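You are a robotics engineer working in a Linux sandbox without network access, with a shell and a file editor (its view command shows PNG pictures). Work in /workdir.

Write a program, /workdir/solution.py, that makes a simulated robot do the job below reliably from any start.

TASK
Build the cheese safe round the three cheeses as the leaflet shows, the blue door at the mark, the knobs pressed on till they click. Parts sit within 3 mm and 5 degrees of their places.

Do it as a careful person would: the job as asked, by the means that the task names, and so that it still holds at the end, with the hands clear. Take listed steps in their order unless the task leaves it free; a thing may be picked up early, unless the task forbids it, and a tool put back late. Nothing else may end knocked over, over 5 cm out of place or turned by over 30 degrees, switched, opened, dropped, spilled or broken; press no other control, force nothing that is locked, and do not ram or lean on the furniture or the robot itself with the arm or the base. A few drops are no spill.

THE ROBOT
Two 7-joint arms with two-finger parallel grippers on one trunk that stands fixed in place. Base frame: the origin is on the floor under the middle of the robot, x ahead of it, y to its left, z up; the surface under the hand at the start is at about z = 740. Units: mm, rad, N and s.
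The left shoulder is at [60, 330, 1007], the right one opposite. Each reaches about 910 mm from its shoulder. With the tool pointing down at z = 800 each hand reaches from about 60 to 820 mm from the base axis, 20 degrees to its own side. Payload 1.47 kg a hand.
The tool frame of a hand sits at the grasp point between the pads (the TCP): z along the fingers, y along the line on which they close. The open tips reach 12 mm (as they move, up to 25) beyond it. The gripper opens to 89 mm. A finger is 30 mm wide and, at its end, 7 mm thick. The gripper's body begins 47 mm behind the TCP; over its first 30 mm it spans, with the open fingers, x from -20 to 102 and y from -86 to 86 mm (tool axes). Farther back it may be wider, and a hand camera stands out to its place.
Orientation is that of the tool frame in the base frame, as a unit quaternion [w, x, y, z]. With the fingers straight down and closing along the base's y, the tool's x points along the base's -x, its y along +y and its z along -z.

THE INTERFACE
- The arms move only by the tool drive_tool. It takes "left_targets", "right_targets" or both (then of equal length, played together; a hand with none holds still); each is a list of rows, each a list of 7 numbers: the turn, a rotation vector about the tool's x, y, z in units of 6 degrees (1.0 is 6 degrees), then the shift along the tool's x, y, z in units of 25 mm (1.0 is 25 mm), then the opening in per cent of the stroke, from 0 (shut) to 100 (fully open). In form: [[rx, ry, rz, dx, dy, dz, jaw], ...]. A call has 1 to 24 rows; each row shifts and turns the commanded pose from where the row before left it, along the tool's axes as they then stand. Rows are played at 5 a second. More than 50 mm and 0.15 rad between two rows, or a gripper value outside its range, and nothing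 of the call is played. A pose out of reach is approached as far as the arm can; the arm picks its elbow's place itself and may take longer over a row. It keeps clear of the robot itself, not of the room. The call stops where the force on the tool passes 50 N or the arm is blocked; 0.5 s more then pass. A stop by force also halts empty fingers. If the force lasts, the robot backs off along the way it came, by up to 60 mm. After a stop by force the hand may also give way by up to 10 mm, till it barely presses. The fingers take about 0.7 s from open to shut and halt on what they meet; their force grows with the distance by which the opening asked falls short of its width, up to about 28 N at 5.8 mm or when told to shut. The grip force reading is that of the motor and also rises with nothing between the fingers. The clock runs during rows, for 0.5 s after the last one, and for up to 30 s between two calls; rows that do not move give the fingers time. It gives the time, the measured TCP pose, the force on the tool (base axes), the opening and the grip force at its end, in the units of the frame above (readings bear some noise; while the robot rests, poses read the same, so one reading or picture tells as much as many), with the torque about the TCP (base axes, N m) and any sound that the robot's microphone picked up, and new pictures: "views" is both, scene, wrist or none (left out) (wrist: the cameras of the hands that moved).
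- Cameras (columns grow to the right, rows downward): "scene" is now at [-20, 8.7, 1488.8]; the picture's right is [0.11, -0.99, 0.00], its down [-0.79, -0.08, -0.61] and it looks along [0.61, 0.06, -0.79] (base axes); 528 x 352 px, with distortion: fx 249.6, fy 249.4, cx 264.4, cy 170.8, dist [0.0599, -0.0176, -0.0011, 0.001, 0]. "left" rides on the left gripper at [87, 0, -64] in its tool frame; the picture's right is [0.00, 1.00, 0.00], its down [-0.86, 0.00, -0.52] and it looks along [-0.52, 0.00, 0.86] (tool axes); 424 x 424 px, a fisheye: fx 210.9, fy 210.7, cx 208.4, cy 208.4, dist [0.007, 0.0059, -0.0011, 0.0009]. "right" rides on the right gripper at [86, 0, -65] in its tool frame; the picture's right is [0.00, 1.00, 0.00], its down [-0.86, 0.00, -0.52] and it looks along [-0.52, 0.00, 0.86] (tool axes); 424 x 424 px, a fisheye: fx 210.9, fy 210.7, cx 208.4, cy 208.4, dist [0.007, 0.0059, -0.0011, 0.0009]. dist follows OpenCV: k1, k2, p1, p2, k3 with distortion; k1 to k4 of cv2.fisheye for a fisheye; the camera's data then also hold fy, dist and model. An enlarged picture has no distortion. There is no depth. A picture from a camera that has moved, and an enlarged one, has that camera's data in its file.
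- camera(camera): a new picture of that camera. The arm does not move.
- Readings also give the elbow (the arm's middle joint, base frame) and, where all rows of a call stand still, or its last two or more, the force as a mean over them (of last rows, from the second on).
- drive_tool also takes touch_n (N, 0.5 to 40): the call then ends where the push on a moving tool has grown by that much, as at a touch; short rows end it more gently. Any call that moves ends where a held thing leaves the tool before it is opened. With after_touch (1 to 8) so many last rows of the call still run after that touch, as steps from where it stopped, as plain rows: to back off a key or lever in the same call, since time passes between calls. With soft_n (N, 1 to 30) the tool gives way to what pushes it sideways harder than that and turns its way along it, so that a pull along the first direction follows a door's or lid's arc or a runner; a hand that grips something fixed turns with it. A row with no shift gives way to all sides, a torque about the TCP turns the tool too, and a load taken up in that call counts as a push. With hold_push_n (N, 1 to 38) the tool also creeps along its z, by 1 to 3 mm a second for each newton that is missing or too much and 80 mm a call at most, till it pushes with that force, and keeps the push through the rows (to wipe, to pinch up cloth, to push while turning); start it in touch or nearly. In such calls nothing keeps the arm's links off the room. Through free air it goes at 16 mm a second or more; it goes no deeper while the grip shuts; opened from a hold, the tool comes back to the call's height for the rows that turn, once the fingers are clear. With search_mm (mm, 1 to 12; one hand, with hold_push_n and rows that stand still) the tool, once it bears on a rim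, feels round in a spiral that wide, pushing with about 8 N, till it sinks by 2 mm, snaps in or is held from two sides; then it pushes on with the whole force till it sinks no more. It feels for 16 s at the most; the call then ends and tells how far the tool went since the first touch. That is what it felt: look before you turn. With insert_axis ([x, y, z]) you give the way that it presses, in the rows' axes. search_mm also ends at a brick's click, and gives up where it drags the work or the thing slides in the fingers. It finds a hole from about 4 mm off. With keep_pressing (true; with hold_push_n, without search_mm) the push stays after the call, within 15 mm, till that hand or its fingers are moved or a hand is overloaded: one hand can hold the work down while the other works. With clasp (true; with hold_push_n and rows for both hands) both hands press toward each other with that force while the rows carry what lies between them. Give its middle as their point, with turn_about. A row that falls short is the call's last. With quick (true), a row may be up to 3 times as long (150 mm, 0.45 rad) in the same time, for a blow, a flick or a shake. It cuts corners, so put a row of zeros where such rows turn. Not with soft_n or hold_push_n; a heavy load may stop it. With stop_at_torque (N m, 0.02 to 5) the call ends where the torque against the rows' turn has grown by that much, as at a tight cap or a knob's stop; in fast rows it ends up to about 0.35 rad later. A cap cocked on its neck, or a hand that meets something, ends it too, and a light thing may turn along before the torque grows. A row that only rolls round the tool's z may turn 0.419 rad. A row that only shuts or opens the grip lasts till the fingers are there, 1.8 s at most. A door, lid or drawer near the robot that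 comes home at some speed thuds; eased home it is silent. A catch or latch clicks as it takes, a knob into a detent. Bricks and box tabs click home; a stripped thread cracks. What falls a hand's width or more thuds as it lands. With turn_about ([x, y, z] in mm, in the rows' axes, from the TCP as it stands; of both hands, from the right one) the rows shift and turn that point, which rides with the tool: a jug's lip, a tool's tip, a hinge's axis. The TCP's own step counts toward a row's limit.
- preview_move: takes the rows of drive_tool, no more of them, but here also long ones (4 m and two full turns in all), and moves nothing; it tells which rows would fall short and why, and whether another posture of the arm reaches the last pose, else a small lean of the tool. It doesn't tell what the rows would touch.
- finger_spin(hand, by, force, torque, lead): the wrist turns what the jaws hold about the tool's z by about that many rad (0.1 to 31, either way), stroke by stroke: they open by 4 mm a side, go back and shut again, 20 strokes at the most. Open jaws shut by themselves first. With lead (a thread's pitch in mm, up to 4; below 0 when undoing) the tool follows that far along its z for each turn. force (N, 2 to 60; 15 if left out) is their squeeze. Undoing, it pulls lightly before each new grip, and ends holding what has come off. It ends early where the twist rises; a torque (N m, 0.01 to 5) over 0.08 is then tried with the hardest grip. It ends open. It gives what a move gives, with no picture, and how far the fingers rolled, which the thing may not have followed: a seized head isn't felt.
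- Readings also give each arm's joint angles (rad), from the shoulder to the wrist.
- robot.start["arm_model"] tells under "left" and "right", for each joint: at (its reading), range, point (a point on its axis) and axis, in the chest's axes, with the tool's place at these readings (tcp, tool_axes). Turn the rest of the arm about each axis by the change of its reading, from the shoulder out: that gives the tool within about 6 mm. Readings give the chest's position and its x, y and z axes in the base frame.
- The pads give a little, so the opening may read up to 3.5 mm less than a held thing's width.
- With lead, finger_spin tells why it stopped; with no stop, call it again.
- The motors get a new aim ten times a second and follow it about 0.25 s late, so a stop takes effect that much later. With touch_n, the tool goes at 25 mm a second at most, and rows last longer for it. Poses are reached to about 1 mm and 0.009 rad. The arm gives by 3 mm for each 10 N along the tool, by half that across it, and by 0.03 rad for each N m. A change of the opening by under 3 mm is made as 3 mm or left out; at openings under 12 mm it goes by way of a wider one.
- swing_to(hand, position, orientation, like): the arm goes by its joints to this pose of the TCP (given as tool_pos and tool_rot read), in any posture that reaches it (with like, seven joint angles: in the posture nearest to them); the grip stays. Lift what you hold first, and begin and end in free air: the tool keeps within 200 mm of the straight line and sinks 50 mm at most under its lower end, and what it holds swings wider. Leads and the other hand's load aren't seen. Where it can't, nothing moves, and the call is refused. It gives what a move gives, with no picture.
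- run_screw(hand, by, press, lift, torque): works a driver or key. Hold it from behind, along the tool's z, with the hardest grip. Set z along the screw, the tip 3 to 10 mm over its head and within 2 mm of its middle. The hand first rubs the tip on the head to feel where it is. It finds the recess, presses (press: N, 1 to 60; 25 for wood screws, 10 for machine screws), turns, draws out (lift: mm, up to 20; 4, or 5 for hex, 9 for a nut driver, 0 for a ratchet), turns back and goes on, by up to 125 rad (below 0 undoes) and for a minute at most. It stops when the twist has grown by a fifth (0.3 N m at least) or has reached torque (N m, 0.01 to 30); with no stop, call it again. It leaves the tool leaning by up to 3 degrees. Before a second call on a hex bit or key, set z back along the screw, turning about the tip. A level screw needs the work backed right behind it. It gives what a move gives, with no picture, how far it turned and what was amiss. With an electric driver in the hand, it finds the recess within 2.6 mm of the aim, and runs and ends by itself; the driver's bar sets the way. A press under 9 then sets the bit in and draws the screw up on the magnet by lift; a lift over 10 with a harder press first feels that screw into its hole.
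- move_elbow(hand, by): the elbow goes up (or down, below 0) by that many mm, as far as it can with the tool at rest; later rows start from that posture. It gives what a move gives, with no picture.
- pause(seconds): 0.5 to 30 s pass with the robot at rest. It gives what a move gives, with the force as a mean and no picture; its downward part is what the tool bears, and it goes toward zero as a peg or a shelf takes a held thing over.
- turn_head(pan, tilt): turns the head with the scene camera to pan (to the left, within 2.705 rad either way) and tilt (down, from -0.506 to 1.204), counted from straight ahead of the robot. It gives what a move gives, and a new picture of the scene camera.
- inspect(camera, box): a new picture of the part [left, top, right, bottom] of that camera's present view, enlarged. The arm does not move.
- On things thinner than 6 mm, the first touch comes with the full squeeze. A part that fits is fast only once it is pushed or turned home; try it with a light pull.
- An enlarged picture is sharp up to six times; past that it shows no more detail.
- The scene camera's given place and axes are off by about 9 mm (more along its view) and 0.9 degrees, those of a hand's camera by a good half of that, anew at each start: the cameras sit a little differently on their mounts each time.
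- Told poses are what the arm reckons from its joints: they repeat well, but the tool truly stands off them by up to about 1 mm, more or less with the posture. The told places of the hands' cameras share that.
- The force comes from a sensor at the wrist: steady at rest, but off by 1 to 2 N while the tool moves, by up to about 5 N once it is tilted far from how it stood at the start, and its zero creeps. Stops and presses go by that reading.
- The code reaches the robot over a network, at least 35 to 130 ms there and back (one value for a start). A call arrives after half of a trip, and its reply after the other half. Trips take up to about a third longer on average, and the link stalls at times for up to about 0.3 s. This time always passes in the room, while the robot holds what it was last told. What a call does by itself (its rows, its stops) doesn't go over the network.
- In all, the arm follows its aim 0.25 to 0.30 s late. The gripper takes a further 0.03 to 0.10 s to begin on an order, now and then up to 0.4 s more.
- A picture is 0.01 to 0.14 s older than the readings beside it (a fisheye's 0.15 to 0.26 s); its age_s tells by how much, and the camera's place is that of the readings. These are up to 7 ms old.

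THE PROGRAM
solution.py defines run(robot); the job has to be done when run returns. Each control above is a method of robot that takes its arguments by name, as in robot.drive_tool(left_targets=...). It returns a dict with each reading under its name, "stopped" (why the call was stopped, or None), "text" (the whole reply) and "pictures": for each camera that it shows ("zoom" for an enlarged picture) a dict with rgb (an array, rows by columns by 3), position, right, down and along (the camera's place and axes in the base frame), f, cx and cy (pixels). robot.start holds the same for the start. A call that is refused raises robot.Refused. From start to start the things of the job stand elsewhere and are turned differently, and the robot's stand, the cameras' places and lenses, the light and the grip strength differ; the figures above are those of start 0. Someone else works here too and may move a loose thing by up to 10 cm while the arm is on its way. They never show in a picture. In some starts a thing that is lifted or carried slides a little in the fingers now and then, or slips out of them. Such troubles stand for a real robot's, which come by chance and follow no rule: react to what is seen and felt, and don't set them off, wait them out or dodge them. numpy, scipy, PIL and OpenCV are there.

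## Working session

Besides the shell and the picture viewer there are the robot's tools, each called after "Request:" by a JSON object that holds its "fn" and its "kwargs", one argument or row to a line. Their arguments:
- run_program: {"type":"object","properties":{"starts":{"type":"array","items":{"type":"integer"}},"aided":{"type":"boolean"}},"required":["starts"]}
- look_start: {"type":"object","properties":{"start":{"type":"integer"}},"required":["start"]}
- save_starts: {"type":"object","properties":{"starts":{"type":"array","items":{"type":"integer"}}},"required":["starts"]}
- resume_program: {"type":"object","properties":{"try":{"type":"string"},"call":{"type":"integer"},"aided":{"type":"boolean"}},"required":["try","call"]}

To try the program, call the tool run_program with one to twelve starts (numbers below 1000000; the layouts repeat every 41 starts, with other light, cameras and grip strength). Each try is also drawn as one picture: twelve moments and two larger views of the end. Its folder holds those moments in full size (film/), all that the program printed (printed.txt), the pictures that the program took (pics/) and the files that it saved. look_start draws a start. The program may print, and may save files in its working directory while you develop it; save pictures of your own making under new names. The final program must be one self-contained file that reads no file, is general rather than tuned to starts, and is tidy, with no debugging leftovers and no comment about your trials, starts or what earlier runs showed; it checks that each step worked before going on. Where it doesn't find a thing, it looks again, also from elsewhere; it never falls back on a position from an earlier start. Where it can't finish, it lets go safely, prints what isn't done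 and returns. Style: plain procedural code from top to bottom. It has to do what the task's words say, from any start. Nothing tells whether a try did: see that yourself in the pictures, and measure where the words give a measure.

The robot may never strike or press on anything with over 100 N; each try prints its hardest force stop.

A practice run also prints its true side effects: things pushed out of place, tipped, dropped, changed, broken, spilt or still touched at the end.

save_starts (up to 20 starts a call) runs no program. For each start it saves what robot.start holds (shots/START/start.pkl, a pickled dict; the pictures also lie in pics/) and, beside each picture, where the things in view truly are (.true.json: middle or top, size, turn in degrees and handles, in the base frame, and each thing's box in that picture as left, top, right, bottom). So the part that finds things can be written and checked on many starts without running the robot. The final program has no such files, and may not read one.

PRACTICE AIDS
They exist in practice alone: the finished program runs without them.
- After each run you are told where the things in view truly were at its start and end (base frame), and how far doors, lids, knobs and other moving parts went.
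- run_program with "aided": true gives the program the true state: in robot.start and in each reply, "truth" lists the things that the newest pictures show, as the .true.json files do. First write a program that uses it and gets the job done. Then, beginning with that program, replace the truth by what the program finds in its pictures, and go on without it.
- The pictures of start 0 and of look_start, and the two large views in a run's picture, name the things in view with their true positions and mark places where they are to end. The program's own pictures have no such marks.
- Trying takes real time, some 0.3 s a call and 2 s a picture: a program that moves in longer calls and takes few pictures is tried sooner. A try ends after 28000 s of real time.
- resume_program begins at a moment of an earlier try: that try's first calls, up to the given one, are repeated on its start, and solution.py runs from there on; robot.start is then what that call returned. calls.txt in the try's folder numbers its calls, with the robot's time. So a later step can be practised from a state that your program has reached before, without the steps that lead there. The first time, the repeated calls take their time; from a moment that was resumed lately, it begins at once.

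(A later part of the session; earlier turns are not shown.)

```bash
cd /workdir && wc -l src/*.py && cat dev/build.sh
```

```text
  157 src/a_head.py
  149 src/b_kit.py
  236 src/c_vision.py
  212 src/d_motion.py
  414 src/e_find.py
  246 src/f_plan.py
  392 src/g_steps.py
  153 src/z_run.py
 1959 total
#!/bin/bash
# usage: build.sh            final program
#        build.sh dev        with logging
#        build.sh RUN STEP   with logging, resuming after that step of that run
#        build.sh file.py    with a test file
cd /workdir
if [ -z "$1" ]; then cat src/[a-z]_*.py > solution.py
elif [ -f "$1" ]; then cat src/[a-z]_*.py dev/hooks.py dev/full.py "$1" > solution.py
else cat src/[a-z]_*.py dev/hooks.py dev/full.py > solution.py
  if [ -n "$2" ]; then r=$(basename $(ls -d runs/$1*|head -1)); echo "RESUME=('$r',$2)" >> solution.py; grep "== $(printf %02d $2):" runs/$r/printed.txt; fi
fi
python -m py_compile solution.py && (python -m pyflakes solution.py 2>/dev/null | grep -v redefinition; wc -l solution.py)
```

```bash
cd /workdir && cat src/a_head.py src/b_kit.py src/d_motion.py
```

```text
"""Build the cheese safe: base, cheeses, posts, gauze panels, roof, knobs, door.

Lengths are in mm and angles in degrees; poses are 4 x 4 matrices in the base frame of the robot.
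"""
import itertools

import cv2
import numpy as np
from scipy.ndimage import maximum_filter1d
from scipy.optimize import least_squares
from scipy.spatial.transform import Rotation
from scipy.stats import theilslopes

TABLE = 740.0
TOP = (240, 930, -660, 630)   # the part of the table that is searched: x and y, from and to
TURNS = np.arange(-180, 180, 4)
SHOULDER = {"left": np.array([60.0, 330.0, 1007.0]), "right": np.array([60.0, -330.0, 1007.0])}
UPPER_ARM, FOREARM, WRIST_OFFSET, HAND_LENGTH = 297.7, 351.2, 76.0, 246.7
STROKE = 88.9
SLIDING_ROOM = 15.0           # kept free under a carried thing, in case it slides in the fingers
KNOB_LIFT = 10.0              # how high a knob is carried over what is below it

link = {}     # the robot, its newest readings and the cameras' lenses
jaw = {}      # commanded opening of each hand
mount = {}    # measured error of each camera's place, as a twist
things = {}   # name -> pose of everything on the table
seat = {}     # name -> the rack or base that a thing stands in
load = {}     # hand -> name of the thing it holds, and its pose in the tool's axes
fallen = set()   # what has slipped out of the fingers and has not been taken up again
refuted = []  # places where a close look has found nothing
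fitted = []   # the parts that have been put in and checked


class Trouble(Exception):
    """A step did not work."""


# ---------------------------------------------------------------- geometry

def twist(values):
    """Pose from a shift and a rotation vector."""
    pose = np.eye(4)
    pose[:3, 3] = values[:3]
    pose[:3, :3] = cv2.Rodrigues(np.radians(np.array(values[3:], float)))[0]
    return pose


def untwist(pose):
    return np.r_[pose[:3, 3], np.degrees(Rotation.from_matrix(pose[:3, :3]).as_rotvec())]


def frame(x=0.0, y=0.0, z=0.0, yaw=0.0):
    return twist([x, y, z, 0, 0, yaw])


def pitch(angle):
    return twist([0, 0, 0, 0, angle, 0])


def inv(pose):
    return np.linalg.inv(pose)


def apply(pose, points):
    return np.asarray(points, float) @ pose[:3, :3].T + pose[:3, 3]


def yaw_of(pose):
    return np.degrees(np.arctan2(pose[..., 1, 0], pose[..., 0, 0]))


def wrap(angle):
    return (angle + 180.0) % 360.0 - 180.0


def raised(pose, height):
    return frame(z=height) @ pose


def upright(pose, z):
    return frame(pose[0, 3], pose[1, 3], z, yaw_of(pose))


def apart(one, other):
    return float(np.linalg.norm(one[:2, 3] - other[:2, 3]))


def between(start, end, share):
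    return start @ twist(untwist(inv(start) @ end) * share)


def ramp(value, zero, one):
    return np.clip((value - zero) / (one - zero), 0.0, 1.0)


def grip(x=0.0, y=0.0, z=0.0, yaw=0.0, tilt=0.0):
    """Tool pointing down with its camera on the side `yaw`; a positive tilt lifts the camera."""
    return frame(x, y, z, yaw) @ pitch(-tilt) @ np.diag([1.0, -1.0, -1.0, 1.0])


def box(x0, x1, y0, y1, z0, z1):
    return np.array([[x0, y0, z0], [x1, y1, z1]], float)


def polygon(corners, z):
    points = [(x, y, z) for x, y in corners]
    return list(zip(points, points[1:] + points[:1]))


def rectangle(x, y, half_x, half_y, z):
    return polygon([(x + half_x * a, y + half_y * b) for a, b in ((-1, -1), (1, -1), (1, 1), (-1, 1))], z)


def prism(corners, z0, z1):
    return polygon(corners, z0) + polygon(corners, z1) + [((x, y, z0), (x, y, z1)) for x, y in corners]


def cuboid(solid):
    (x0, y0, z0), (x1, y1, z1) = solid
    return prism([(x0, y0), (x1, y0), (x1, y1), (x0, y1)], z0, z1)


def hole(edges):
    return [(end, start) for start, end in edges]


def circle(x, y, radius, z, count=16):
    turns = np.arange(count) * 2 * np.pi / count
    return np.c_[x + radius * np.cos(turns), y + radius * np.sin(turns), np.full(count, float(z))]


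def hoop(x, y, radius, z, count=16):
    return polygon(circle(x, y, radius, z, count)[:, :2], z)


def lattice(xs, ys, zs):
    return np.array(list(itertools.product(xs, ys, zs)), float)


def skin(solids, gap):
    """Points spread over the faces of boxes."""
    points = []
    for solid in solids:
        grid = lattice(*[np.linspace(a, b, int(np.ceil((b - a) / gap)) + 1) for a, b in solid.T])
        points.append(grid[((grid == solid[0]) | (grid == solid[1])).any(1)])
    return np.vstack(points)


def distance_to(points, solids):
    """Signed distance of each point from the nearest of the (pose, box) solids."""
    nearest = np.full(np.shape(points)[:-1], 1000.0)
    for pose, solid in solids:
        out = np.abs((points - pose[:3, 3]) @ pose[:3, :3] - solid.mean(0)) - (solid[1] - solid[0]) / 2
        nearest = np.minimum(nearest, np.linalg.norm(np.maximum(out, 0), axis=-1) + np.minimum(out.max(-1), 0))
    return nearest


# ---------------------------------------------------------------- the kit
# Each shape has its origin under its middle (a post: at its shoulder). The door side is -y.

BASE_TOP, POST_TOP, PIN_TOP, TENON = 30.0, 130.0, 151.0, 16.0
HALF_PANEL, PANEL_TOP, DOOR_FRAME, DOOR_TOP, HALF_BLOCK = 72.4, 128.0, 147.0, 166.0, 26.0
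ROOF_TOP, HANDLE_TOP, CHEESE_TOP, KNOB_TOP = 10.0, 34.0, 36.0, 21.0
CHEESES, POSTS, PANELS, KNOBS = (["%s %d" % (kind, index + 1) for index in range(count)]
                                 for kind, count in (("cheese", 3), ("post", 4), ("panel", 3), ("knob", 4)))
RINGS = [(0.0, 31.5), (-36.4, -31.5), (36.4, -31.5)]
CORNERS = [(-80, -80, 0), (80, -80, 90), (80, 80, 180), (-80, 80, -90)]
PIN = (-4.0, -4.0)
POST_OUTLINE = [(-12, -12), (12, -12), (12, -3.6), (7, -3.6), (7, 3.6), (12, 3.6), (12, 12),
                (3.6, 12), (3.6, 7), (-3.6, 7), (-3.6, 12), (-12, 12)]
SLOTS = (-63, -21, 21, 63)
RACKED = {"post rack": {name: frame(x, 0, 24) for name, x in zip(POSTS, (-90, -30, 30, 90))},
          "panel rack": {name: frame(0, y, 6) for name, y in zip(PANELS + ["door"], SLOTS)}}

SOLIDS = {
    "base": [box(-105, 105, -105, 105, 0, BASE_TOP)],
    "cheese": [box(-25, 25, -10, 10, 0, CHEESE_TOP), box(-10, 10, -25, 25, 0, CHEESE_TOP),
               box(-19, 19, -19, 19, 0, CHEESE_TOP)],
    "post": [box(-12, 12, -12, 12, 0, POST_TOP), box(-8, 0, -8, 0, POST_TOP, PIN_TOP), box(-7, 7, -7, 7, -TENON, 0)],
    "panel": [box(-HALF_PANEL, HALF_PANEL, -3, 3, 0, PANEL_TOP)],
    "door": [box(-HALF_PANEL, HALF_PANEL, -3, 3, 0, DOOR_FRAME),
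             box(-HALF_BLOCK, HALF_BLOCK, -7, 7, DOOR_FRAME, DOOR_TOP)],
    "roof": [box(-105, 105, -105, 105, 0, ROOF_TOP), box(-35, 35, -7, 7, ROOF_TOP, HANDLE_TOP)],
    "knob": [box(-9, 9, -9, 9, 0, KNOB_TOP)],
    "post rack": [box(-120, 120, -30, 30, 0, 24)],
    "panel rack": [box(-85.9, 85.9, -79.8, 79.8, 0, 28)],
    "leaflet": [box(-215, 215, 0, 130, 0, 100), box(-215, 215, 20, 130, 100, 200), box(-215, 215, 40, 130, 200, 310)],
}

EDGES = {
    "base": rectangle(0, 0, 105, 105, BASE_TOP) + hole(rectangle(0, -96.3, 34.9, 5.8, BASE_TOP))
    + hole([edge for x, y, _ in CORNERS for edge in rectangle(x, y, 7.4, 7.4, BASE_TOP)]),
    "post": [apply(frame(yaw=turn), edge) for turn in (0, 90, 180, 270)
             for edge in polygon([(12, 3.6), (12, 12), (3.6, 12)], POST_TOP)[:2]],
    "post rack": cuboid(SOLIDS["post rack"][0]),
    "panel rack": cuboid(SOLIDS["panel rack"][0]) + [edge for y in SLOTS for edge in rectangle(0, y, 74, 3.5, 28)],
    "panel": rectangle(0, 0, HALF_PANEL, 3, PANEL_TOP),
    "door": rectangle(0, 0, HALF_PANEL, 3, DOOR_FRAME) + cuboid(SOLIDS["door"][0])[8:],
    "roof": rectangle(0, 0, 105, 105, ROOF_TOP) + rectangle(0, 0, 105, 105, 0) + hole(rectangle(0, -80, 73.6, 4.3, ROOF_TOP))
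    + hole([edge for x, y, _ in CORNERS for edge in hoop(1.05 * x, 1.05 * y, 4.6, ROOF_TOP, 12)]),
}

GROOVE = polygon([(12, -3.6), (7, -3.6), (7, 3.6), (12, 3.6)], POST_TOP)[:3]
HELD_EDGES = {"post": prism(POST_OUTLINE, 0, POST_TOP), "panel": cuboid(SOLIDS["panel"][0]),
              "door": cuboid(SOLIDS["door"][0])}
WHOLE_POST = HELD_EDGES["post"] + cuboid(SOLIDS["post"][1])[8:] + cuboid(SOLIDS["post"][2])
LIT = ("base", "post", "panel", "roof")
ROUND = {"cheese": [(22, 0), (25, 6), (25, 30), (22, 36)],
         "knob": [(4.3, 0), (8.9, 0), (9.4, 0.5), (9.4, 15.7), (4, 21)]}
PROFILES = dict(ROUND, post=[(7, -TENON), (12, 0), (12, POST_TOP)])
RESTS = {"cheese": [(0, 0), (0, 5), (7, 0), (14, 0), (21, 0), (90, 0)],   # lean and lift; it may rest on a ring or an edge
         "knob": [(0, 0), (90, 0), (135, 0), (180, 0)]}

SPAN = np.linspace(-95, 95, 7)
PATCHES = {
    "base": [("wood", 1.0, np.vstack([lattice([-97, 97], SPAN, [BASE_TOP]), lattice([-50, 50], [-97, 97], [BASE_TOP])])),
             ("wood", -0.5, np.vstack([lattice([-125, 125], SPAN, [15]), lattice(SPAN, [-125, 125], [15])])),
             ("blue", 0.6, lattice([-29, -24, 24, 29], [-97], [BASE_TOP])),
             ("dark", 0.6, lattice([-82, -78, 78, 82], [-82, -78, 78, 82], [BASE_TOP])),
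             ("dark", 0.4, np.vstack([circle(x, y, 29, BASE_TOP + 3, 8) for x, y in RINGS]))],
    "roof": [("wood", 1.0, np.vstack([lattice(SPAN, [-97, -60, 60, 97], [ROOF_TOP]),
                                      lattice([-97, 97], [-30, 0, 30], [ROOF_TOP])])),
             ("wood", -0.5, np.vstack([lattice([-115, 115], SPAN, [ROOF_TOP]), lattice(SPAN, [-120, 120], [ROOF_TOP])])),
             ("dark", 0.7, lattice([-28, -14, 0, 14, 28], [0], [16, 28])),
             ("wood", -0.5, lattice(np.linspace(-65, 65, 7), [-80], [ROOF_TOP]))],
    "cheese": [("warm", 0.7, np.vstack([circle(0, 0, 22, 4, 8), circle(0, 0, 22, 33, 8)])),
               ("wood", 0.5, circle(0, 0, 15, 36, 8)), ("yellow", 0.3, circle(0, 0, 20, 8, 8)),
               ("warm", -1.8, circle(0, 0, 46, 18))],
    "knob": [("dark", 1.0, np.vstack([circle(0, 0, 6, 3, 6), circle(0, 0, 6, 16, 6)])),
             ("dark", -1.5, circle(0, 0, 23, 10)), ("covered", -0.5, circle(0, 0, 23, 10))],
    "post": [("wood", 1.0, lattice([-7, 7], [-7, 7], [30, 80, 128]))],
    "panel": [("wood", 1.0, np.vstack([lattice(np.linspace(-68, 68, 7), [0], [124]), lattice([-67, 67], [0], [60, 90])]))],
    "door": [("blue", 1.0, np.vstack([lattice(np.linspace(-68, 68, 7), [0], [140]), lattice([-18, 0, 18], [0], [160])]))],
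    "post rack": [("dark", 1.0, lattice(np.linspace(-116, 116, 9), [-27, 27], [2, 24])),
                  ("dark", -0.5, np.vstack([lattice([-60, 0, 60], [-38, 38], [0, 24]), lattice([-128, 128], [0], [0, 24])]))],
    "panel rack": [("dark", 1.0, skin([box(-82, 82, -75, 75, 28, 28)], 42)),
                   ("dark", -0.5, lattice([-102, 102], [-60, 0, 60], [12]))],
    "leaflet": [("white", 1.0, lattice(np.linspace(-200, 200, 11), [8], [12])),
                ("white", 0.5, lattice([-200, 0, 200], [30], [100])),
                ("white", -1.0, np.vstack([lattice(np.linspace(-200, 200, 9), [-12], [0]),
                                           lattice([-222, 222], [8], [12])]))],
}
ON_WOOD = {"cheese": [("yellow", 1.0, np.vstack([circle(0, 0, 18, 6, 8), circle(0, 0, 18, 18, 8)])),
                      ("yellow", -1.0, circle(0, 0, 46, 18))],
           "knob": PATCHES["knob"][:2]}
FALLEN_POST = {90: [("wood", 1.0, lattice(np.linspace(-60, 60, 9), [-6, 6], [12, 22])),
                    ("wood", -1.0, lattice(np.linspace(-60, 60, 9), [-32, 32], [12])),
                    ("wood", -0.3, lattice([-98, 98], [-8, 8], [12]))],
               0: [("wood", 1.0, lattice([-7, 7], [-7, 7], [20, 80, 144])),
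                   ("wood", -1.0, lattice([0], [-28, 28], [20, 80, 144])),
                   ("wood", -1.0, np.vstack([lattice([-14], [-6, 6], [0]), lattice([18], [-6, 6], [160])]))]}
LEAST_SCORE = {"base": 0.55, "roof": 0.6, "post rack": 0.5, "panel rack": 0.45, "leaflet": 0.5, "cheese": 0.66, "knob": 0.5}
LARGE = ["base", "roof", "post rack", "panel rack", "leaflet"]


def kind_of(name):
    return name.rstrip(" 0123456789")


def lean_of(pose):
    return np.degrees(np.arccos(np.clip(pose[2, 2], -1, 1)))


def resting(kind, lean):
    """Pose of a cheese, post or knob that rests over the origin with its top leant toward +x."""
    pose = pitch(lean) @ frame(z=-PROFILES[kind][-1][1] / 2)
    return raised(pose, -apply(pose, [(radius, 0, z) for radius, z in PROFILES[kind]])[:, 2].min())


def lying(name):
    return lean_of(things[name]) > 45


def footing(name):
    """The pose under the middle of a thing, also if it has toppled: upright, or along a post's underside."""
    lean = 90 if name in POSTS else lean_of(things[name])
    return things[name] @ inv(resting(kind_of(name), lean)) if lying(name) else things[name]


def solids_of(names):
    return [(things[name], solid) for name in names for solid in SOLIDS[kind_of(name)]]


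def all_but(*names):
    return solids_of([name for name in things if name not in names])


def finger_reach(opening):
    """How far the finger tips stand beyond the tool point."""
    return np.sqrt(55.0 ** 2 - (opening / 2 - 8.6) ** 2) - 30.0


def hand_solids(opening):
    half, tip = opening / 2, finger_reach(opening)
    solids = [box(-30, 30, -53, 53, -150, -49), box(-52, -30, -20, 20, -120, -70), box(-45, 45, -45, 45, -280, -140)]
    for y0, y1, z0, z1, x in ((half, half + 7, tip - 10, tip, 15), (half, half + 11, tip - 46, tip - 10, 15),
                              (half / 2 + 3, half + 22, tip - 56, tip - 46, 14),
                              (half / 2 + 3, half + 38, tip - 64, tip - 56, 10),
                              (half / 2 + 3, 60 + 0.31 * opening, tip - 90, tip - 64, 10)):
        solids += [box(-x, x, y0, y1, z0, z1), box(-x, x, -y1, -y0, z0, z1)]
    return solids


CAMERA_SOLIDS = [box(72, 103, -12, 12, -90, -50), box(30, 75, -6, 6, -125, -80)]


# ---------------------------------------------------------------- moving

def call(command, **arguments):
    try:
        reply = getattr(link["robot"], command)(**arguments)
    except link["robot"].Refused as refusal:
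        raise Trouble("the robot refused: %s" % refusal)
    link["now"].update(reply)
    link["heard"] += " ".join(line for line in reply["text"].splitlines() if line.startswith("heard"))
    return reply


def tool(hand):
    pose = frame(*link["now"][hand + "_tool_pos"])
    pose[:3, :3] = Rotation.from_quat(np.roll(link["now"][hand + "_tool_rot"], -1)).as_matrix()
    return pose


def opening(hand):
    return link["now"][hand + "_gripper_width"]


def force(hand):
    return np.array(link["now"][hand + "_contact_force"], float)


def wrist_of(hand, pose):
    return pose[..., :3, 3] - HAND_LENGTH * pose[..., :3, 2] - SHOULDER[hand]


def heading(hand, pose):
    wrist = wrist_of(hand, pose)
    return np.degrees(np.arctan2(wrist[..., 1], wrist[..., 0]))


def wrist_turn(hand, pose):
    return wrap(yaw_of(pose) - heading(hand, pose))


def spare_reach(hand, pose):
    wrist = wrist_of(hand, pose)
    along = (wrist * pose[..., :3, 2]).sum(-1)
    return UPPER_ARM + FOREARM - np.hypot(along, np.sqrt((wrist ** 2).sum(-1) - along ** 2) - WRIST_OFFSET)


def within_reach(hand, pose, spare=6.0):
    """The pose, drawn level toward the shoulder as far as the arm needs."""
    inward = frame(yaw=heading(hand, pose))[:3, 0]
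    for _ in range(8):
        pose = frame(*inward * min(spare_reach(hand, pose) - spare, 0.0)) @ pose
    return pose


def plain_posture(hand, pose):
    """The joint angles that reach a pose from above with the elbow up."""
    wrist, side = wrist_of(hand, pose), np.sign(SHOULDER[hand][1])
    out = np.hypot(*wrist[:2]) - WRIST_OFFSET
    span, lean = np.hypot(out, wrist[2]), np.arctan2(out, wrist[2])
    upper = lean - np.arccos((UPPER_ARM ** 2 + span ** 2 - FOREARM ** 2) / (2 * UPPER_ARM * span)) - 0.177
    fore = lean + np.arccos((FOREARM ** 2 + span ** 2 - UPPER_ARM ** 2) / (2 * FOREARM * span)) + 0.223
    return [-side * np.radians(heading(hand, pose)), upper, 0.0, fore - upper, 0.0, np.pi - fore,
            side * np.radians(wrist_turn(hand, pose))]


def swing(hand, pose, like):
    call("swing_to", hand=hand, position=pose[:3, 3].tolist(), like=[float(angle) for angle in like],
         orientation=np.roll(Rotation.from_matrix(pose[:3, :3]).as_quat(), 1).tolist())


def drive(hand, poses, pace=40.0, **options):
    """Take the tool from where it stands through the poses, `pace` mm a row. Tells why it stopped, if it did."""
    rows, here = [], tool(hand)
    for pose in poses:
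        whole = untwist(inv(here) @ pose)
        count = int(max(np.linalg.norm(whole[:3]) / pace, np.linalg.norm(whole[3:]) / min(8.4, pace / 2))) + 1
        marks = [between(here, pose, index / count) for index in range(count + 1)]
        for before, after in zip(marks, marks[1:]):
            step = untwist(inv(before) @ after)
            rows.append(np.r_[step[3:] / 6, step[:3] / 25, np.clip(100 * jaw[hand] / STROKE, 0, 100)].tolist())
        here = pose
    for first in range(0, len(rows), 24):
        reply = call("drive_tool", **{hand + "_targets": rows[first:first + 24]}, **options)
        check_load(hand, reply["stopped"])
        if "out of reach" in reply["text"]:
            swing(hand, tool(hand), reply[hand + "_joint angles"])   # later rows are to count from where the tool is
            return "out of reach"
        if reply["stopped"]:
            return reply["stopped"]
    return None


def empty(hand, kind):
    """Whether the fingers have closed farther than a thing of some kind would let them."""
    return opening(hand) < max(HANDLING[kind][0] / 2, jaw[hand] + 0.9)


def check_load(hand, stopped):
    """Notice if the held thing has left the fingers. Right over a seat, it is likely to have fallen into that;
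    anywhere else it has to be searched for."""
    if hand not in load:
        return
    name, held = load[hand]
    if "left the tool" in (stopped or ""):
        call("pause", seconds=0.5)
    if empty(hand, kind_of(name)):
        link["fell"] = tool(hand) @ held
        for place, holder in (link["taken from"], link["bound for"]):
            if holder and name != "roof" and apart(link["fell"], place) < 8:
                things[name], seat[name] = place, holder
        del load[hand]
        fallen.add(name)
        set_jaw(hand, HANDLING[kind_of(name)][1])
        raise Trouble("the %s slipped out of the fingers" % kind_of(name))


def rise(hand, height, pace=20.0, **options):
    return drive(hand, [raised(tool(hand), height)], pace, **options)


def set_jaw(hand, width):
    jaw[hand] = width
    drive(hand, [tool(hand)])


def hand_points(width):
    return skin(hand_solids(width) + CAMERA_SOLIDS, 14.0)


def body_of(hand):
    """Points on the hand and on what it holds, in the tool's axes."""
    if hand not in load:
        return np.vstack([hand_points(opening(hand)), hand_points(jaw[hand])])
    name, held = load[hand]
    return np.vstack([hand_points(opening(hand)), apply(held, skin(SOLIDS[kind_of(name)], 12.0))])


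def room_for(body, pose, solids):
    """How far points that ride with the tool stay from the solids and from all below them, up to 60 mm."""
    points, room = apply(pose, body), 60.0
    for place, solid in solids:
        middle, size = apply(place, solid.mean(0)), np.abs(place[:3, :3]) @ (solid[1] - solid[0]) / 2
        near = points[(points[:, 2] < middle[2] + size[2] + room) & (np.abs(points - middle)[:, :2] < size[:2] + room).all(1)]
        room = np.min(distance_to(np.maximum(near, [-np.inf, -np.inf, middle[2]]), [(place, solid)]), initial=room)
    return float(room)


def column(hand, pose, height):
    """Poses from one straight up to a height, bent toward the shoulder where the arm ends."""
    spare = min(6.0, spare_reach(hand, pose))
    return [within_reach(hand, raised(pose, up), spare)
            for up in np.linspace(0, height - pose[2, 3], int((height - pose[2, 3]) / 38) + 2)]


def crossing(hand, start, end, gap=38.0):
    """Poses between two, turning the way that the wrist allows."""
    turn = wrist_turn(hand, end) - wrist_turn(hand, start) + heading(hand, end) - heading(hand, start)
    count = int(max(apart(end, start) / gap, abs(turn) / 7.5)) + 1
    unturned = end.copy()
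    unturned[:3, :3] = frame(yaw=-turn)[:3, :3] @ end[:3, :3]
    poses = [between(start, unturned, index / count) for index in range(count + 1)]
    for index, pose in enumerate(poses):
        pose[:3, :3] = frame(yaw=turn * index / count)[:3, :3] @ pose[:3, :3]
    return [within_reach(hand, pose, min(6.0, spare_reach(hand, start), spare_reach(hand, end))) for pose in poses]


def distinct(poses):
    return [pose for before, pose in zip(poses, poses[1:]) if not np.allclose(before, pose, atol=1e-3)]


def travel(hand, goal):
    """Go to a pose by the lowest way that is clear of everything, feeling the way down where it is narrow."""
    start, body, solids = tool(hand), body_of(hand), all_but()
    at_ends = min(room_for(body, start, solids), room_for(body, goal, solids))
    ways = []
    for height in max(start[2, 3], goal[2, 3]) + np.array([0, 20, 45, 75, 110, 150, 200, 260, 320]):
        up, down = column(hand, start, height), column(hand, goal, height)[::-1]
        across = crossing(hand, up[-1], down[0])
        short = len(across) <= 3 and height == max(start[2, 3], goal[2, 3])
        overhead = min(room_for(body, pose, solids) for pose in across) - (min(at_ends - 1, 20) if short else 20)
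        spare = min(overhead, min(room_for(body, pose, solids) for pose in up + down) - min(at_ends - 1, 8), 0)
        ways.append((spare, min(overhead - SLIDING_ROOM * (hand in load and not short), 0), up + across, down))
        if ways[-1][:2] == (0, 0) or height > 1150:
            break
    spare, _, over, down = max(ways, key=lambda way: way[:2])
    if spare < -6 or room_for(body, goal, solids) < 0:
        raise Trouble("no clear way for the %s hand" % hand)
    roomy = len(list(itertools.takewhile(lambda pose: room_for(body, pose, solids) > 11, down[1:]))) + 1
    if (drive(hand, distinct([start] + over + down[:roomy])) or drive(hand, distinct(down[roomy - 1:]), touch_n=8.0)
            or np.linalg.norm(tool(hand)[:3, 3] - goal[:3, 3]) > 8):
        raise Trouble("the %s hand was stopped on its way" % hand)


def park_pose(hand):
    side = np.sign(SHOULDER[hand][1])
    return grip(300, 500 * side, 1100, 90 * side)


def twisted(hand):
    """Whether the arm has wound itself far from the plain posture."""
    return abs(link["now"][hand + "_joint angles"][2]) > 1.4


def park(hand):
    """Take the hand out of the way, and unwind the arm there."""
    try:
        travel(hand, park_pose(hand))
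    except Trouble:
        if room_for(body_of(hand), raised(tool(hand), -50), all_but()) < 30:
            raise
    swing(hand, park_pose(hand), plain_posture(hand, park_pose(hand)))
```

```bash
cd /workdir && cat src/f_plan.py
```

```text
# ---------------------------------------------------------------- planning

def pinch(low, width, yaw=0.0, tilt=0.0, x=0.0, y=0.0):
    """Tool pose that holds a thing of some width with the lowest corner of the fingers at the height `low`."""
    lean = np.radians(tilt)
    return grip(x, y, low + 15 * abs(np.sin(lean)) + 8 * np.cos(lean), yaw, tilt) @ frame(z=8 - finger_reach(width))


# For each kind: its width in the jaws, their opening round it, how far the empty hand stays above its grip,
# how far it is lifted to come free, and how high it is held over its place.
HANDLING = {"cheese": (50, 68, 48, 25, 80), "post": (24, 42, 79, 30, 46), "panel": (6, 22, 52, 32, 160),
            "roof": (14, 40, 40, 20, 32), "knob": (19, 42, 40, KNOB_LIFT, 40), "door": (14, 32, 48, 32, 168)}
LIGHT_GRIP = {"knob": 17.0}   # the opening asked for; fingers that are told to shut would flick a sliding knob away
SAME_TURNS = {"cheese": range(0, 360, 15), "knob": range(0, 360, 15), "panel": (0, 180), "door": (0, 180),
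              "post": (0,), "roof": (0,)}

# Grasps as (cost, tool pose). Deep ones come cheapest, since a thing may slide in the fingers.
GRIPS = {
    "cheese": [(abs(tilt) / 8, pinch(6, 50, 0, tilt)) for tilt in (0, 12, -12, 24)],
    "post": [(abs(tilt) / 6 + (46 - depth) / 3, pinch(POST_TOP - depth - abs(tilt) / 4, 24, yaw, tilt))
             for depth in (46, 36, 24) for yaw in (0, 90, 180, 270) for tilt in (0, 12, -12, 24, -24)],
    "panel": [(abs(tilt) / 5 + x / 15 + (38 - depth) / 4, pinch(PANEL_TOP - depth, 6, 0, tilt, x)) for depth in (38, 30, 20)
              for tilt, x in ((0, 0), (7, 0), (-7, 0), (-14, 10), (0, 46), (-7, 42), (-14, 36), (-21, 35))],
    "roof": [(abs(tilt) / 6, pinch(ROOF_TOP + 1.5, 14, yaw, tilt)) for yaw in (0, 180) for tilt in (0, 10, -10, 20)],
    "knob": [(abs(tilt) / 6 + x / 2, pinch(2.5, 19, 0, tilt, x))
             for tilt, x in ((0, 0), (12, 0), (-12, 0), (24, 0), (-24, 0), (36, 0), (-12, 9), (-22, 10))],
    "door": [(abs(tilt) / 6 + (36 - depth) / 2, pinch(DOOR_TOP - depth, 14, 0, tilt))
             for depth in (36, 29) for tilt in (0, 8, -8, 16, 24)]
    + [(16 + abs(tilt) / 8, pinch(DOOR_FRAME + 1.5, 2 * HALF_BLOCK, 90, tilt)) for tilt in (0, 8, 16, 24, -8, -16)],
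}

# Grasps for a toppled thing whose top leans toward +x. The first can right it; the others only move it.
LYING_GRIPS = {
    "post": [(0, pinch(2, 24, 0, -27, 35))]
    + [(6 + tilt / 6 + abs(x) / 15, frame(yaw=yaw) @ pinch(2, 24, 0, tilt, x))
       for yaw in (0, 180) for tilt in (0, 15, 30) for x in (0, 25, -25, 50, -50)],
    "cheese": [(0, pinch(17.5, 50, 0, -15, -1))]
    + [(6 + abs(tilt) / 6, pinch(15, 50, yaw, tilt)) for yaw in (0, 180) for tilt in (0, 15, -15, 30)],
    "knob": [(0, pinch(2, 19, 0, -15, 6))]
    + [(6 + abs(tilt) / 6 + abs(x) / 6 + 5 * (yaw % 90 > 0), frame(yaw=yaw) @ pinch(2, 19, 0, tilt, x))
       for yaw in range(0, 360, 15) for tilt, x in ((0, 0), (15, 0), (-15, 0), (30, 0), (0, 9), (0, -9), (-12, 9), (-22, 10))],
}

# The base is slid by the walls of two rings, or by the wall of one: (cost, width, tool pose).
SLIDING_GRIPS = [(0, 27, pinch(BASE_TOP + 0.8, 27, yaw + flip, 0, x, y))
                 for x, y, yaw in ((0, -31.5, 90), (18.2, 0, 30), (-18.2, 0, 150)) for flip in (0, 180)] + [
    (2, 7, frame(x, y, 0, outward + turn) @ pinch(BASE_TOP + 0.8, 7, flip, 0, 0, 27.5))
    for (x, y), outward in zip(RINGS, (0, 120, -120)) for turn in (-80, -40, 0, 40, 80) for flip in (0, 180)]

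PLACES = {
    "cheese": [frame(x, y, BASE_TOP) for x, y in RINGS],
    "post": [frame(x, y, BASE_TOP, yaw) for x, y, yaw in CORNERS],
    "panel": [frame(80, 0, BASE_TOP, 90), frame(0, 80, BASE_TOP), frame(-80, 0, BASE_TOP, 90)],
    "roof": [frame(z=BASE_TOP + POST_TOP)],
    "knob": [frame(1.05 * x, 1.05 * y, BASE_TOP + POST_TOP + ROOF_TOP) for x, y, _ in CORNERS],
    "door": [frame(0, -80, BASE_TOP)],
}
HANDS = {"cheese": ("right", "left"), "post": ("left", "right"), "panel": ("left",), "roof": ("right",),
         "knob": ("right", "left"), "door": ("left",)}
BARRED = 100.0


def by_ends(kind, grasp):
    return kind == "door" and abs(grasp[0, 1]) > 0.7


def handling(kind, grasp):
    """A door that stands too far off to be taken by its faces is taken by the ends of its block, with wider jaws."""
    return (2 * HALF_BLOCK, 70, 36) + HANDLING[kind][3:] if by_ends(kind, grasp) else HANDLING[kind]


def strain(hand, poses):
    """How ill tool poses suit an arm: near 0 if they are easy, BARRED if they cannot be taken."""
    spare, turn = spare_reach(hand, poses), np.abs(wrist_turn(hand, poses))
    return 3 * ramp(spare, 35, 5) + (turn / 140) ** 2 + 6 * ramp(turn, 140, 165) + BARRED * ((spare < 5) | (turn > 165))


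def best_pose(hand, poses, lift, width, solids):
    """The cheapest (cost, pose) of some tool poses, from each of which the hand has to rise by `lift`."""
    body, best = hand_points(width), (BARRED, poses[0])
    costs = [strain(hand, raised(pose, lift)) + abs(wrap(yaw_of(pose) - yaw_of(tool(hand)))) / 200 for pose in poses]
    for index in np.argsort(costs):
        if costs[index] < best[0]:
            room = room_for(body, poses[index], solids)
            best = min(best, (costs[index] + 4 * ramp(room, 16, 2) + BARRED * (room < 2), poses[index]),
                       key=lambda option: option[0])
    return best


def best_hold(hand, kind, pose, grasp, lift, solids):
    """The cheapest (cost, tool pose) that holds a thing of some kind standing at `pose` by a given grasp."""
    turns = SAME_TURNS[kind] if abs(pose[2, 2]) > 0.9 else (0,)
    return best_pose(hand, [pose @ frame(yaw=turn) @ grasp for turn in turns], lift, handling(kind, grasp)[1], solids)


def best_delivery(hand, names, goal, grasp):
    """The cheapest (cost, tool pose) to set one of some like things at its goal. With the door, the fingers may meet the roof."""
    kind = kind_of(names[0])
    return best_hold(hand, kind, goal, grasp, HANDLING[kind][4], all_but(*names, *["roof"] * (kind == "door")))


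def choose_grasp(names, goal, hands):
    """The cheapest (cost, hand, name, tool pose) to take one of some like things and set it at the goal."""
    kind, best = kind_of(names[0]), (BARRED, None, None, None)
    for hand, (cost, grasp) in itertools.product(hands, (LYING_GRIPS if lying(names[0]) else GRIPS)[kind]):
        cost, grasp = cost + 2.0 * (hand != link["at work"]), inv(things[names[0]]) @ footing(names[0]) @ grasp
        if cost < best[0] and goal is not None:
            cost += best_delivery(hand, names, goal, grasp)[0]
        for name in names:
            if cost < best[0]:
                more, pose = best_hold(hand, kind, things[name], grasp, handling(kind, grasp)[2], all_but(name))
                best = min(best, (cost + more + apart(pose, tool(hand)) / 300, hand, name, pose), key=lambda option: option[0])
    return best


def cells(points):
    return points[..., 1::-1] / 4 + [200, 0]


def relief():
    """A map of the heights of all things, in cells of 4 mm."""
    heights = np.full((300, 400), TABLE, np.float32)
    for corners in sorted((corners_of([solid], 0) for solid in all_but()), key=lambda points: points[:, 2].max()):
        cv2.fillConvexPoly(heights, cv2.convexHull(np.rint(cells(corners)).astype(np.int32)), corners[:, 2].max())
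    return heights


def low_way(hand, goal):
    """Poses that take a knob close over the table and the roof, since it would roll far if it slipped out at a
    height. Where it has to go up, that is well behind the table's edge, yet not behind the safe, where no hand reaches."""
    start, body, ground = tool(hand), body_of(hand), relief()
    widened = cv2.dilate(ground, cv2.getStructuringElement(cv2.MORPH_ELLIPSE, (9, 9)))
    straight, aside = np.array(crossing(hand, start, goal, 20.0)), np.cross((goal - start)[:3, 3], [0, 0, 1])
    best = (np.inf, None)
    for corner, bend in itertools.product((0.25, 0.5, 0.75), np.linspace(-0.4, 0.4, 17)):
        way = straight.copy()
        way[:, :3, 3] += np.outer(np.interp(np.linspace(0, 1, len(way)), (0, corner, 1), (0, bend, 0)), aside)
        points = body @ way[:, :3, :3].transpose(0, 2, 1) + way[:, None, :3, 3]
        way[:, 2, 3] = maximum_filter1d(way[:, 2, 3] + (sample(widened, cells(points)) - points[..., 2]).max(1), 3) + KNOB_LIFT
        knob = (way @ load[hand][1])[:, :3, 3]
        risk = ramp(knob[:, 2] - sample(ground, cells(knob[None]))[0], 15, 100) + ramp(on_table(knob), 40, 10)
        risk *= 1 + 2 * ramp(on_table(knob), 200, 60) + ramp(knob[:, 0] - things["base"][0, 3], 0, 100)
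        cost = (risk[1:] + risk[:-1] + 0.2) @ np.linalg.norm(np.diff(knob, axis=0), axis=1) + 20 * strain(hand, way).max()
        best = min(best, (cost, way), key=lambda option: option[0])
    return distinct([start, *(within_reach(hand, pose, 2.0) for pose in best[1]), goal])


def base_room(poses, solids):
    """How far the base stays from the solids at each of some poses."""
    own = lattice([-105, 105], [-105, 105], [5]) @ poses[:, :3, :3].transpose(0, 2, 1) + poses[:, None, :3, 3]
    theirs = (corners_of(solids, 0) * [1, 1, 0] + [0, 0, TABLE + 15] - poses[:, None, :3, 3]) @ poses[:, :3, :3]
    return np.minimum(distance_to(own, solids).min(1), distance_to(theirs, [(np.eye(4), SOLIDS["base"][0])]).min(1))


def slide_path(site, solids):
    """The (room, poses) of the roomiest of a few ways for the base to a site."""
    base, shares = things["base"], np.linspace(0, 1, 37)
    (x, y, _), turn = base[:3, 3], wrap(yaw_of(site) - yaw_of(base))
    best = (-np.inf, [base])
    for sideways, turning in itertools.product((1, 0.6, 1.7), (1, 0.5, 2.2)):
        path = [frame(x + (site[0, 3] - x) * share, y + (site[1, 3] - y) * share ** sideways, TABLE,
                      yaw_of(base) + turn * share ** turning) for share in shares]
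        rooms = base_room(np.array(path), solids)
        room = 20.0 if rooms.min() > rooms[0] - 1 else min(rooms.min(), 20.0)
        best = max(best, (room, path[::3]), key=lambda option: option[0])
        if room > min(19, rooms[-1] - 1):
            break
    return best


def in_the_way(path):
    """The cheeses and knobs that the base would run into, and the knobs that would end too close to it."""
    swept = [(pose, SOLIDS["base"][0]) for pose in path]
    gap = {name: distance_to(raised(things[name], 15)[:3, 3], swept[1:]) for name in loose(CHEESES + KNOBS)}
    return [name for name in gap if (len(path) > 1 and gap[name] < (36 if name in CHEESES else 20))
            or (name in KNOBS and distance_to(raised(things[name], 15)[:3, 3], swept[-1:]) < 85)]


def sliding_grip(path):
    """The cheapest (cost, hand, width, grasp) by which a hand can slide the base along a path."""
    solids = all_but("base", *CHEESES, *KNOBS)
    options = sorted(((cost + strain(hand, np.array(path) @ grasp).max() + 2.0 * (hand == "left"), hand, width, grasp)
                      for hand in SHOULDER for cost, width, grasp in SLIDING_GRIPS
                      if np.abs(np.diff(wrist_turn(hand, np.array(path) @ grasp))).max() < 90),
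                     key=lambda option: option[0])
    for cost, hand, width, grasp in options:
        body = hand_points(width + 20)
        if cost < BARRED and all(room_for(body, pose @ grasp, solids) > 10 for pose in path[::2]):
            return cost, hand, width, grasp
    return BARRED, None, None, None


def site_strain(sites):
    """How hard it would be to build on the base at each of some poses."""
    total = 0.0
    for kind in ("post", "panel", "roof", "knob", "door"):
        for place in PLACES[kind]:
            over, costs = sites @ raised(place, HANDLING[kind][4]), []
            for hand, (cost, grasp) in itertools.product(HANDS[kind], GRIPS[kind]):
                grasps = np.array([frame(yaw=turn) @ grasp for turn in SAME_TURNS[kind][::3 if kind == "knob" else 1]])
                if kind in things:
                    cost += strain(hand, raised(things[kind] @ grasps, handling(kind, grasp)[2])).min()
                costs += [cost + strain(hand, over @ turned) for turned in grasps]
            total += (0.3 if kind in ("post", "knob") else 1.0) * np.min(costs, axis=0)
    return total


def choose_site():
    """Where to build: the path of the base to a place that both hands reach well, as short as may be."""
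    base, fixed = things["base"], solids_of(["post rack", "panel rack", "roof", "leaflet"])
    spots = lattice(np.arange(420, 660, 10), np.arange(-180, 180, 10), [0])
    yaws = [yaw_of(base)] + [yaw for yaw in range(-180, 180, 15) if abs(wrap(yaw - yaw_of(base))) < 120]
    sites = np.tile(np.array([frame(z=TABLE, yaw=yaw) for yaw in yaws]), (len(spots), 1, 1, 1))
    sites[..., :2, 3] = spots[:, None, :2]
    sites = np.concatenate([[base], sites.reshape(-1, 4, 4)])
    corners = lattice([-105, 105], [-105, 105], [0]) @ sites[:, :3, :3].transpose(0, 2, 1) + sites[:, None, :3, 3]
    room, inside = base_room(sites, fixed), on_table(corners).min(1)
    usable = (room > 8) & (inside > -10)
    usable[0] = True
    sites, room, inside = sites[usable], room[usable], inside[usable]
    costs = (site_strain(sites) + 4 * ramp(room, 35, 8) + 5 * ramp(inside, 20, -10)
             + np.linalg.norm(sites[:, :2, 3] - base[:2, 3], axis=1) / 100 + np.abs(wrap(yaw_of(sites) - yaw_of(base))) / 40)
    stuck = {name for name in loose(CHEESES + KNOBS) if choose_grasp([name], None, ("right",))[1] is None}
    best = (np.inf, [base])
    for index in np.argsort(costs)[:600]:
        if costs[index] >= best[0]:
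            break
        room, path = slide_path(sites[index], fixed) if index else (20.0, [base])
        blockers = in_the_way(path)
        cost = costs[index] + 6 * ramp(room, 18, 2) + 0.8 * len(blockers) + 20 * len(stuck.intersection(blockers))
        if cost < best[0] and room > 4:
            best = min(best, (cost + (2 + 0.3 * sliding_grip(path)[0] if index else 0), path), key=lambda option: option[0])
    return best[1]


def free_place(hand, name, near, path):
    """A good place on the table for a cheese, post or knob: close to a pose, and off the path of the base."""
    points = lattice(np.arange(300, 720, 12), np.arange(-120, 560, 12) * np.sign(SHOULDER[hand][1]), [TABLE + 5])
    room = np.min([distance_to(points, all_but(name, *CHEESES, *KNOBS)) - 20, on_table(points) - 40,
                   distance_to(points, solids_of([other for other in loose(CHEESES + KNOBS) if other != name])),
                   distance_to(points, [(pose, SOLIDS["base"][0]) for pose in path]) - 30], axis=0)
    far, wanted = np.linalg.norm(points[:, :2] - SHOULDER[hand][:2], axis=1), 90 if name in POSTS else 60
    cost = np.linalg.norm(points[:, :2] - near[:2, 3], axis=1) + 20 * np.maximum(wanted - room, 0) + 5 * np.maximum(far - 620, 0)
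    return frame(*points[cost.argmin(), :2], TABLE)
```

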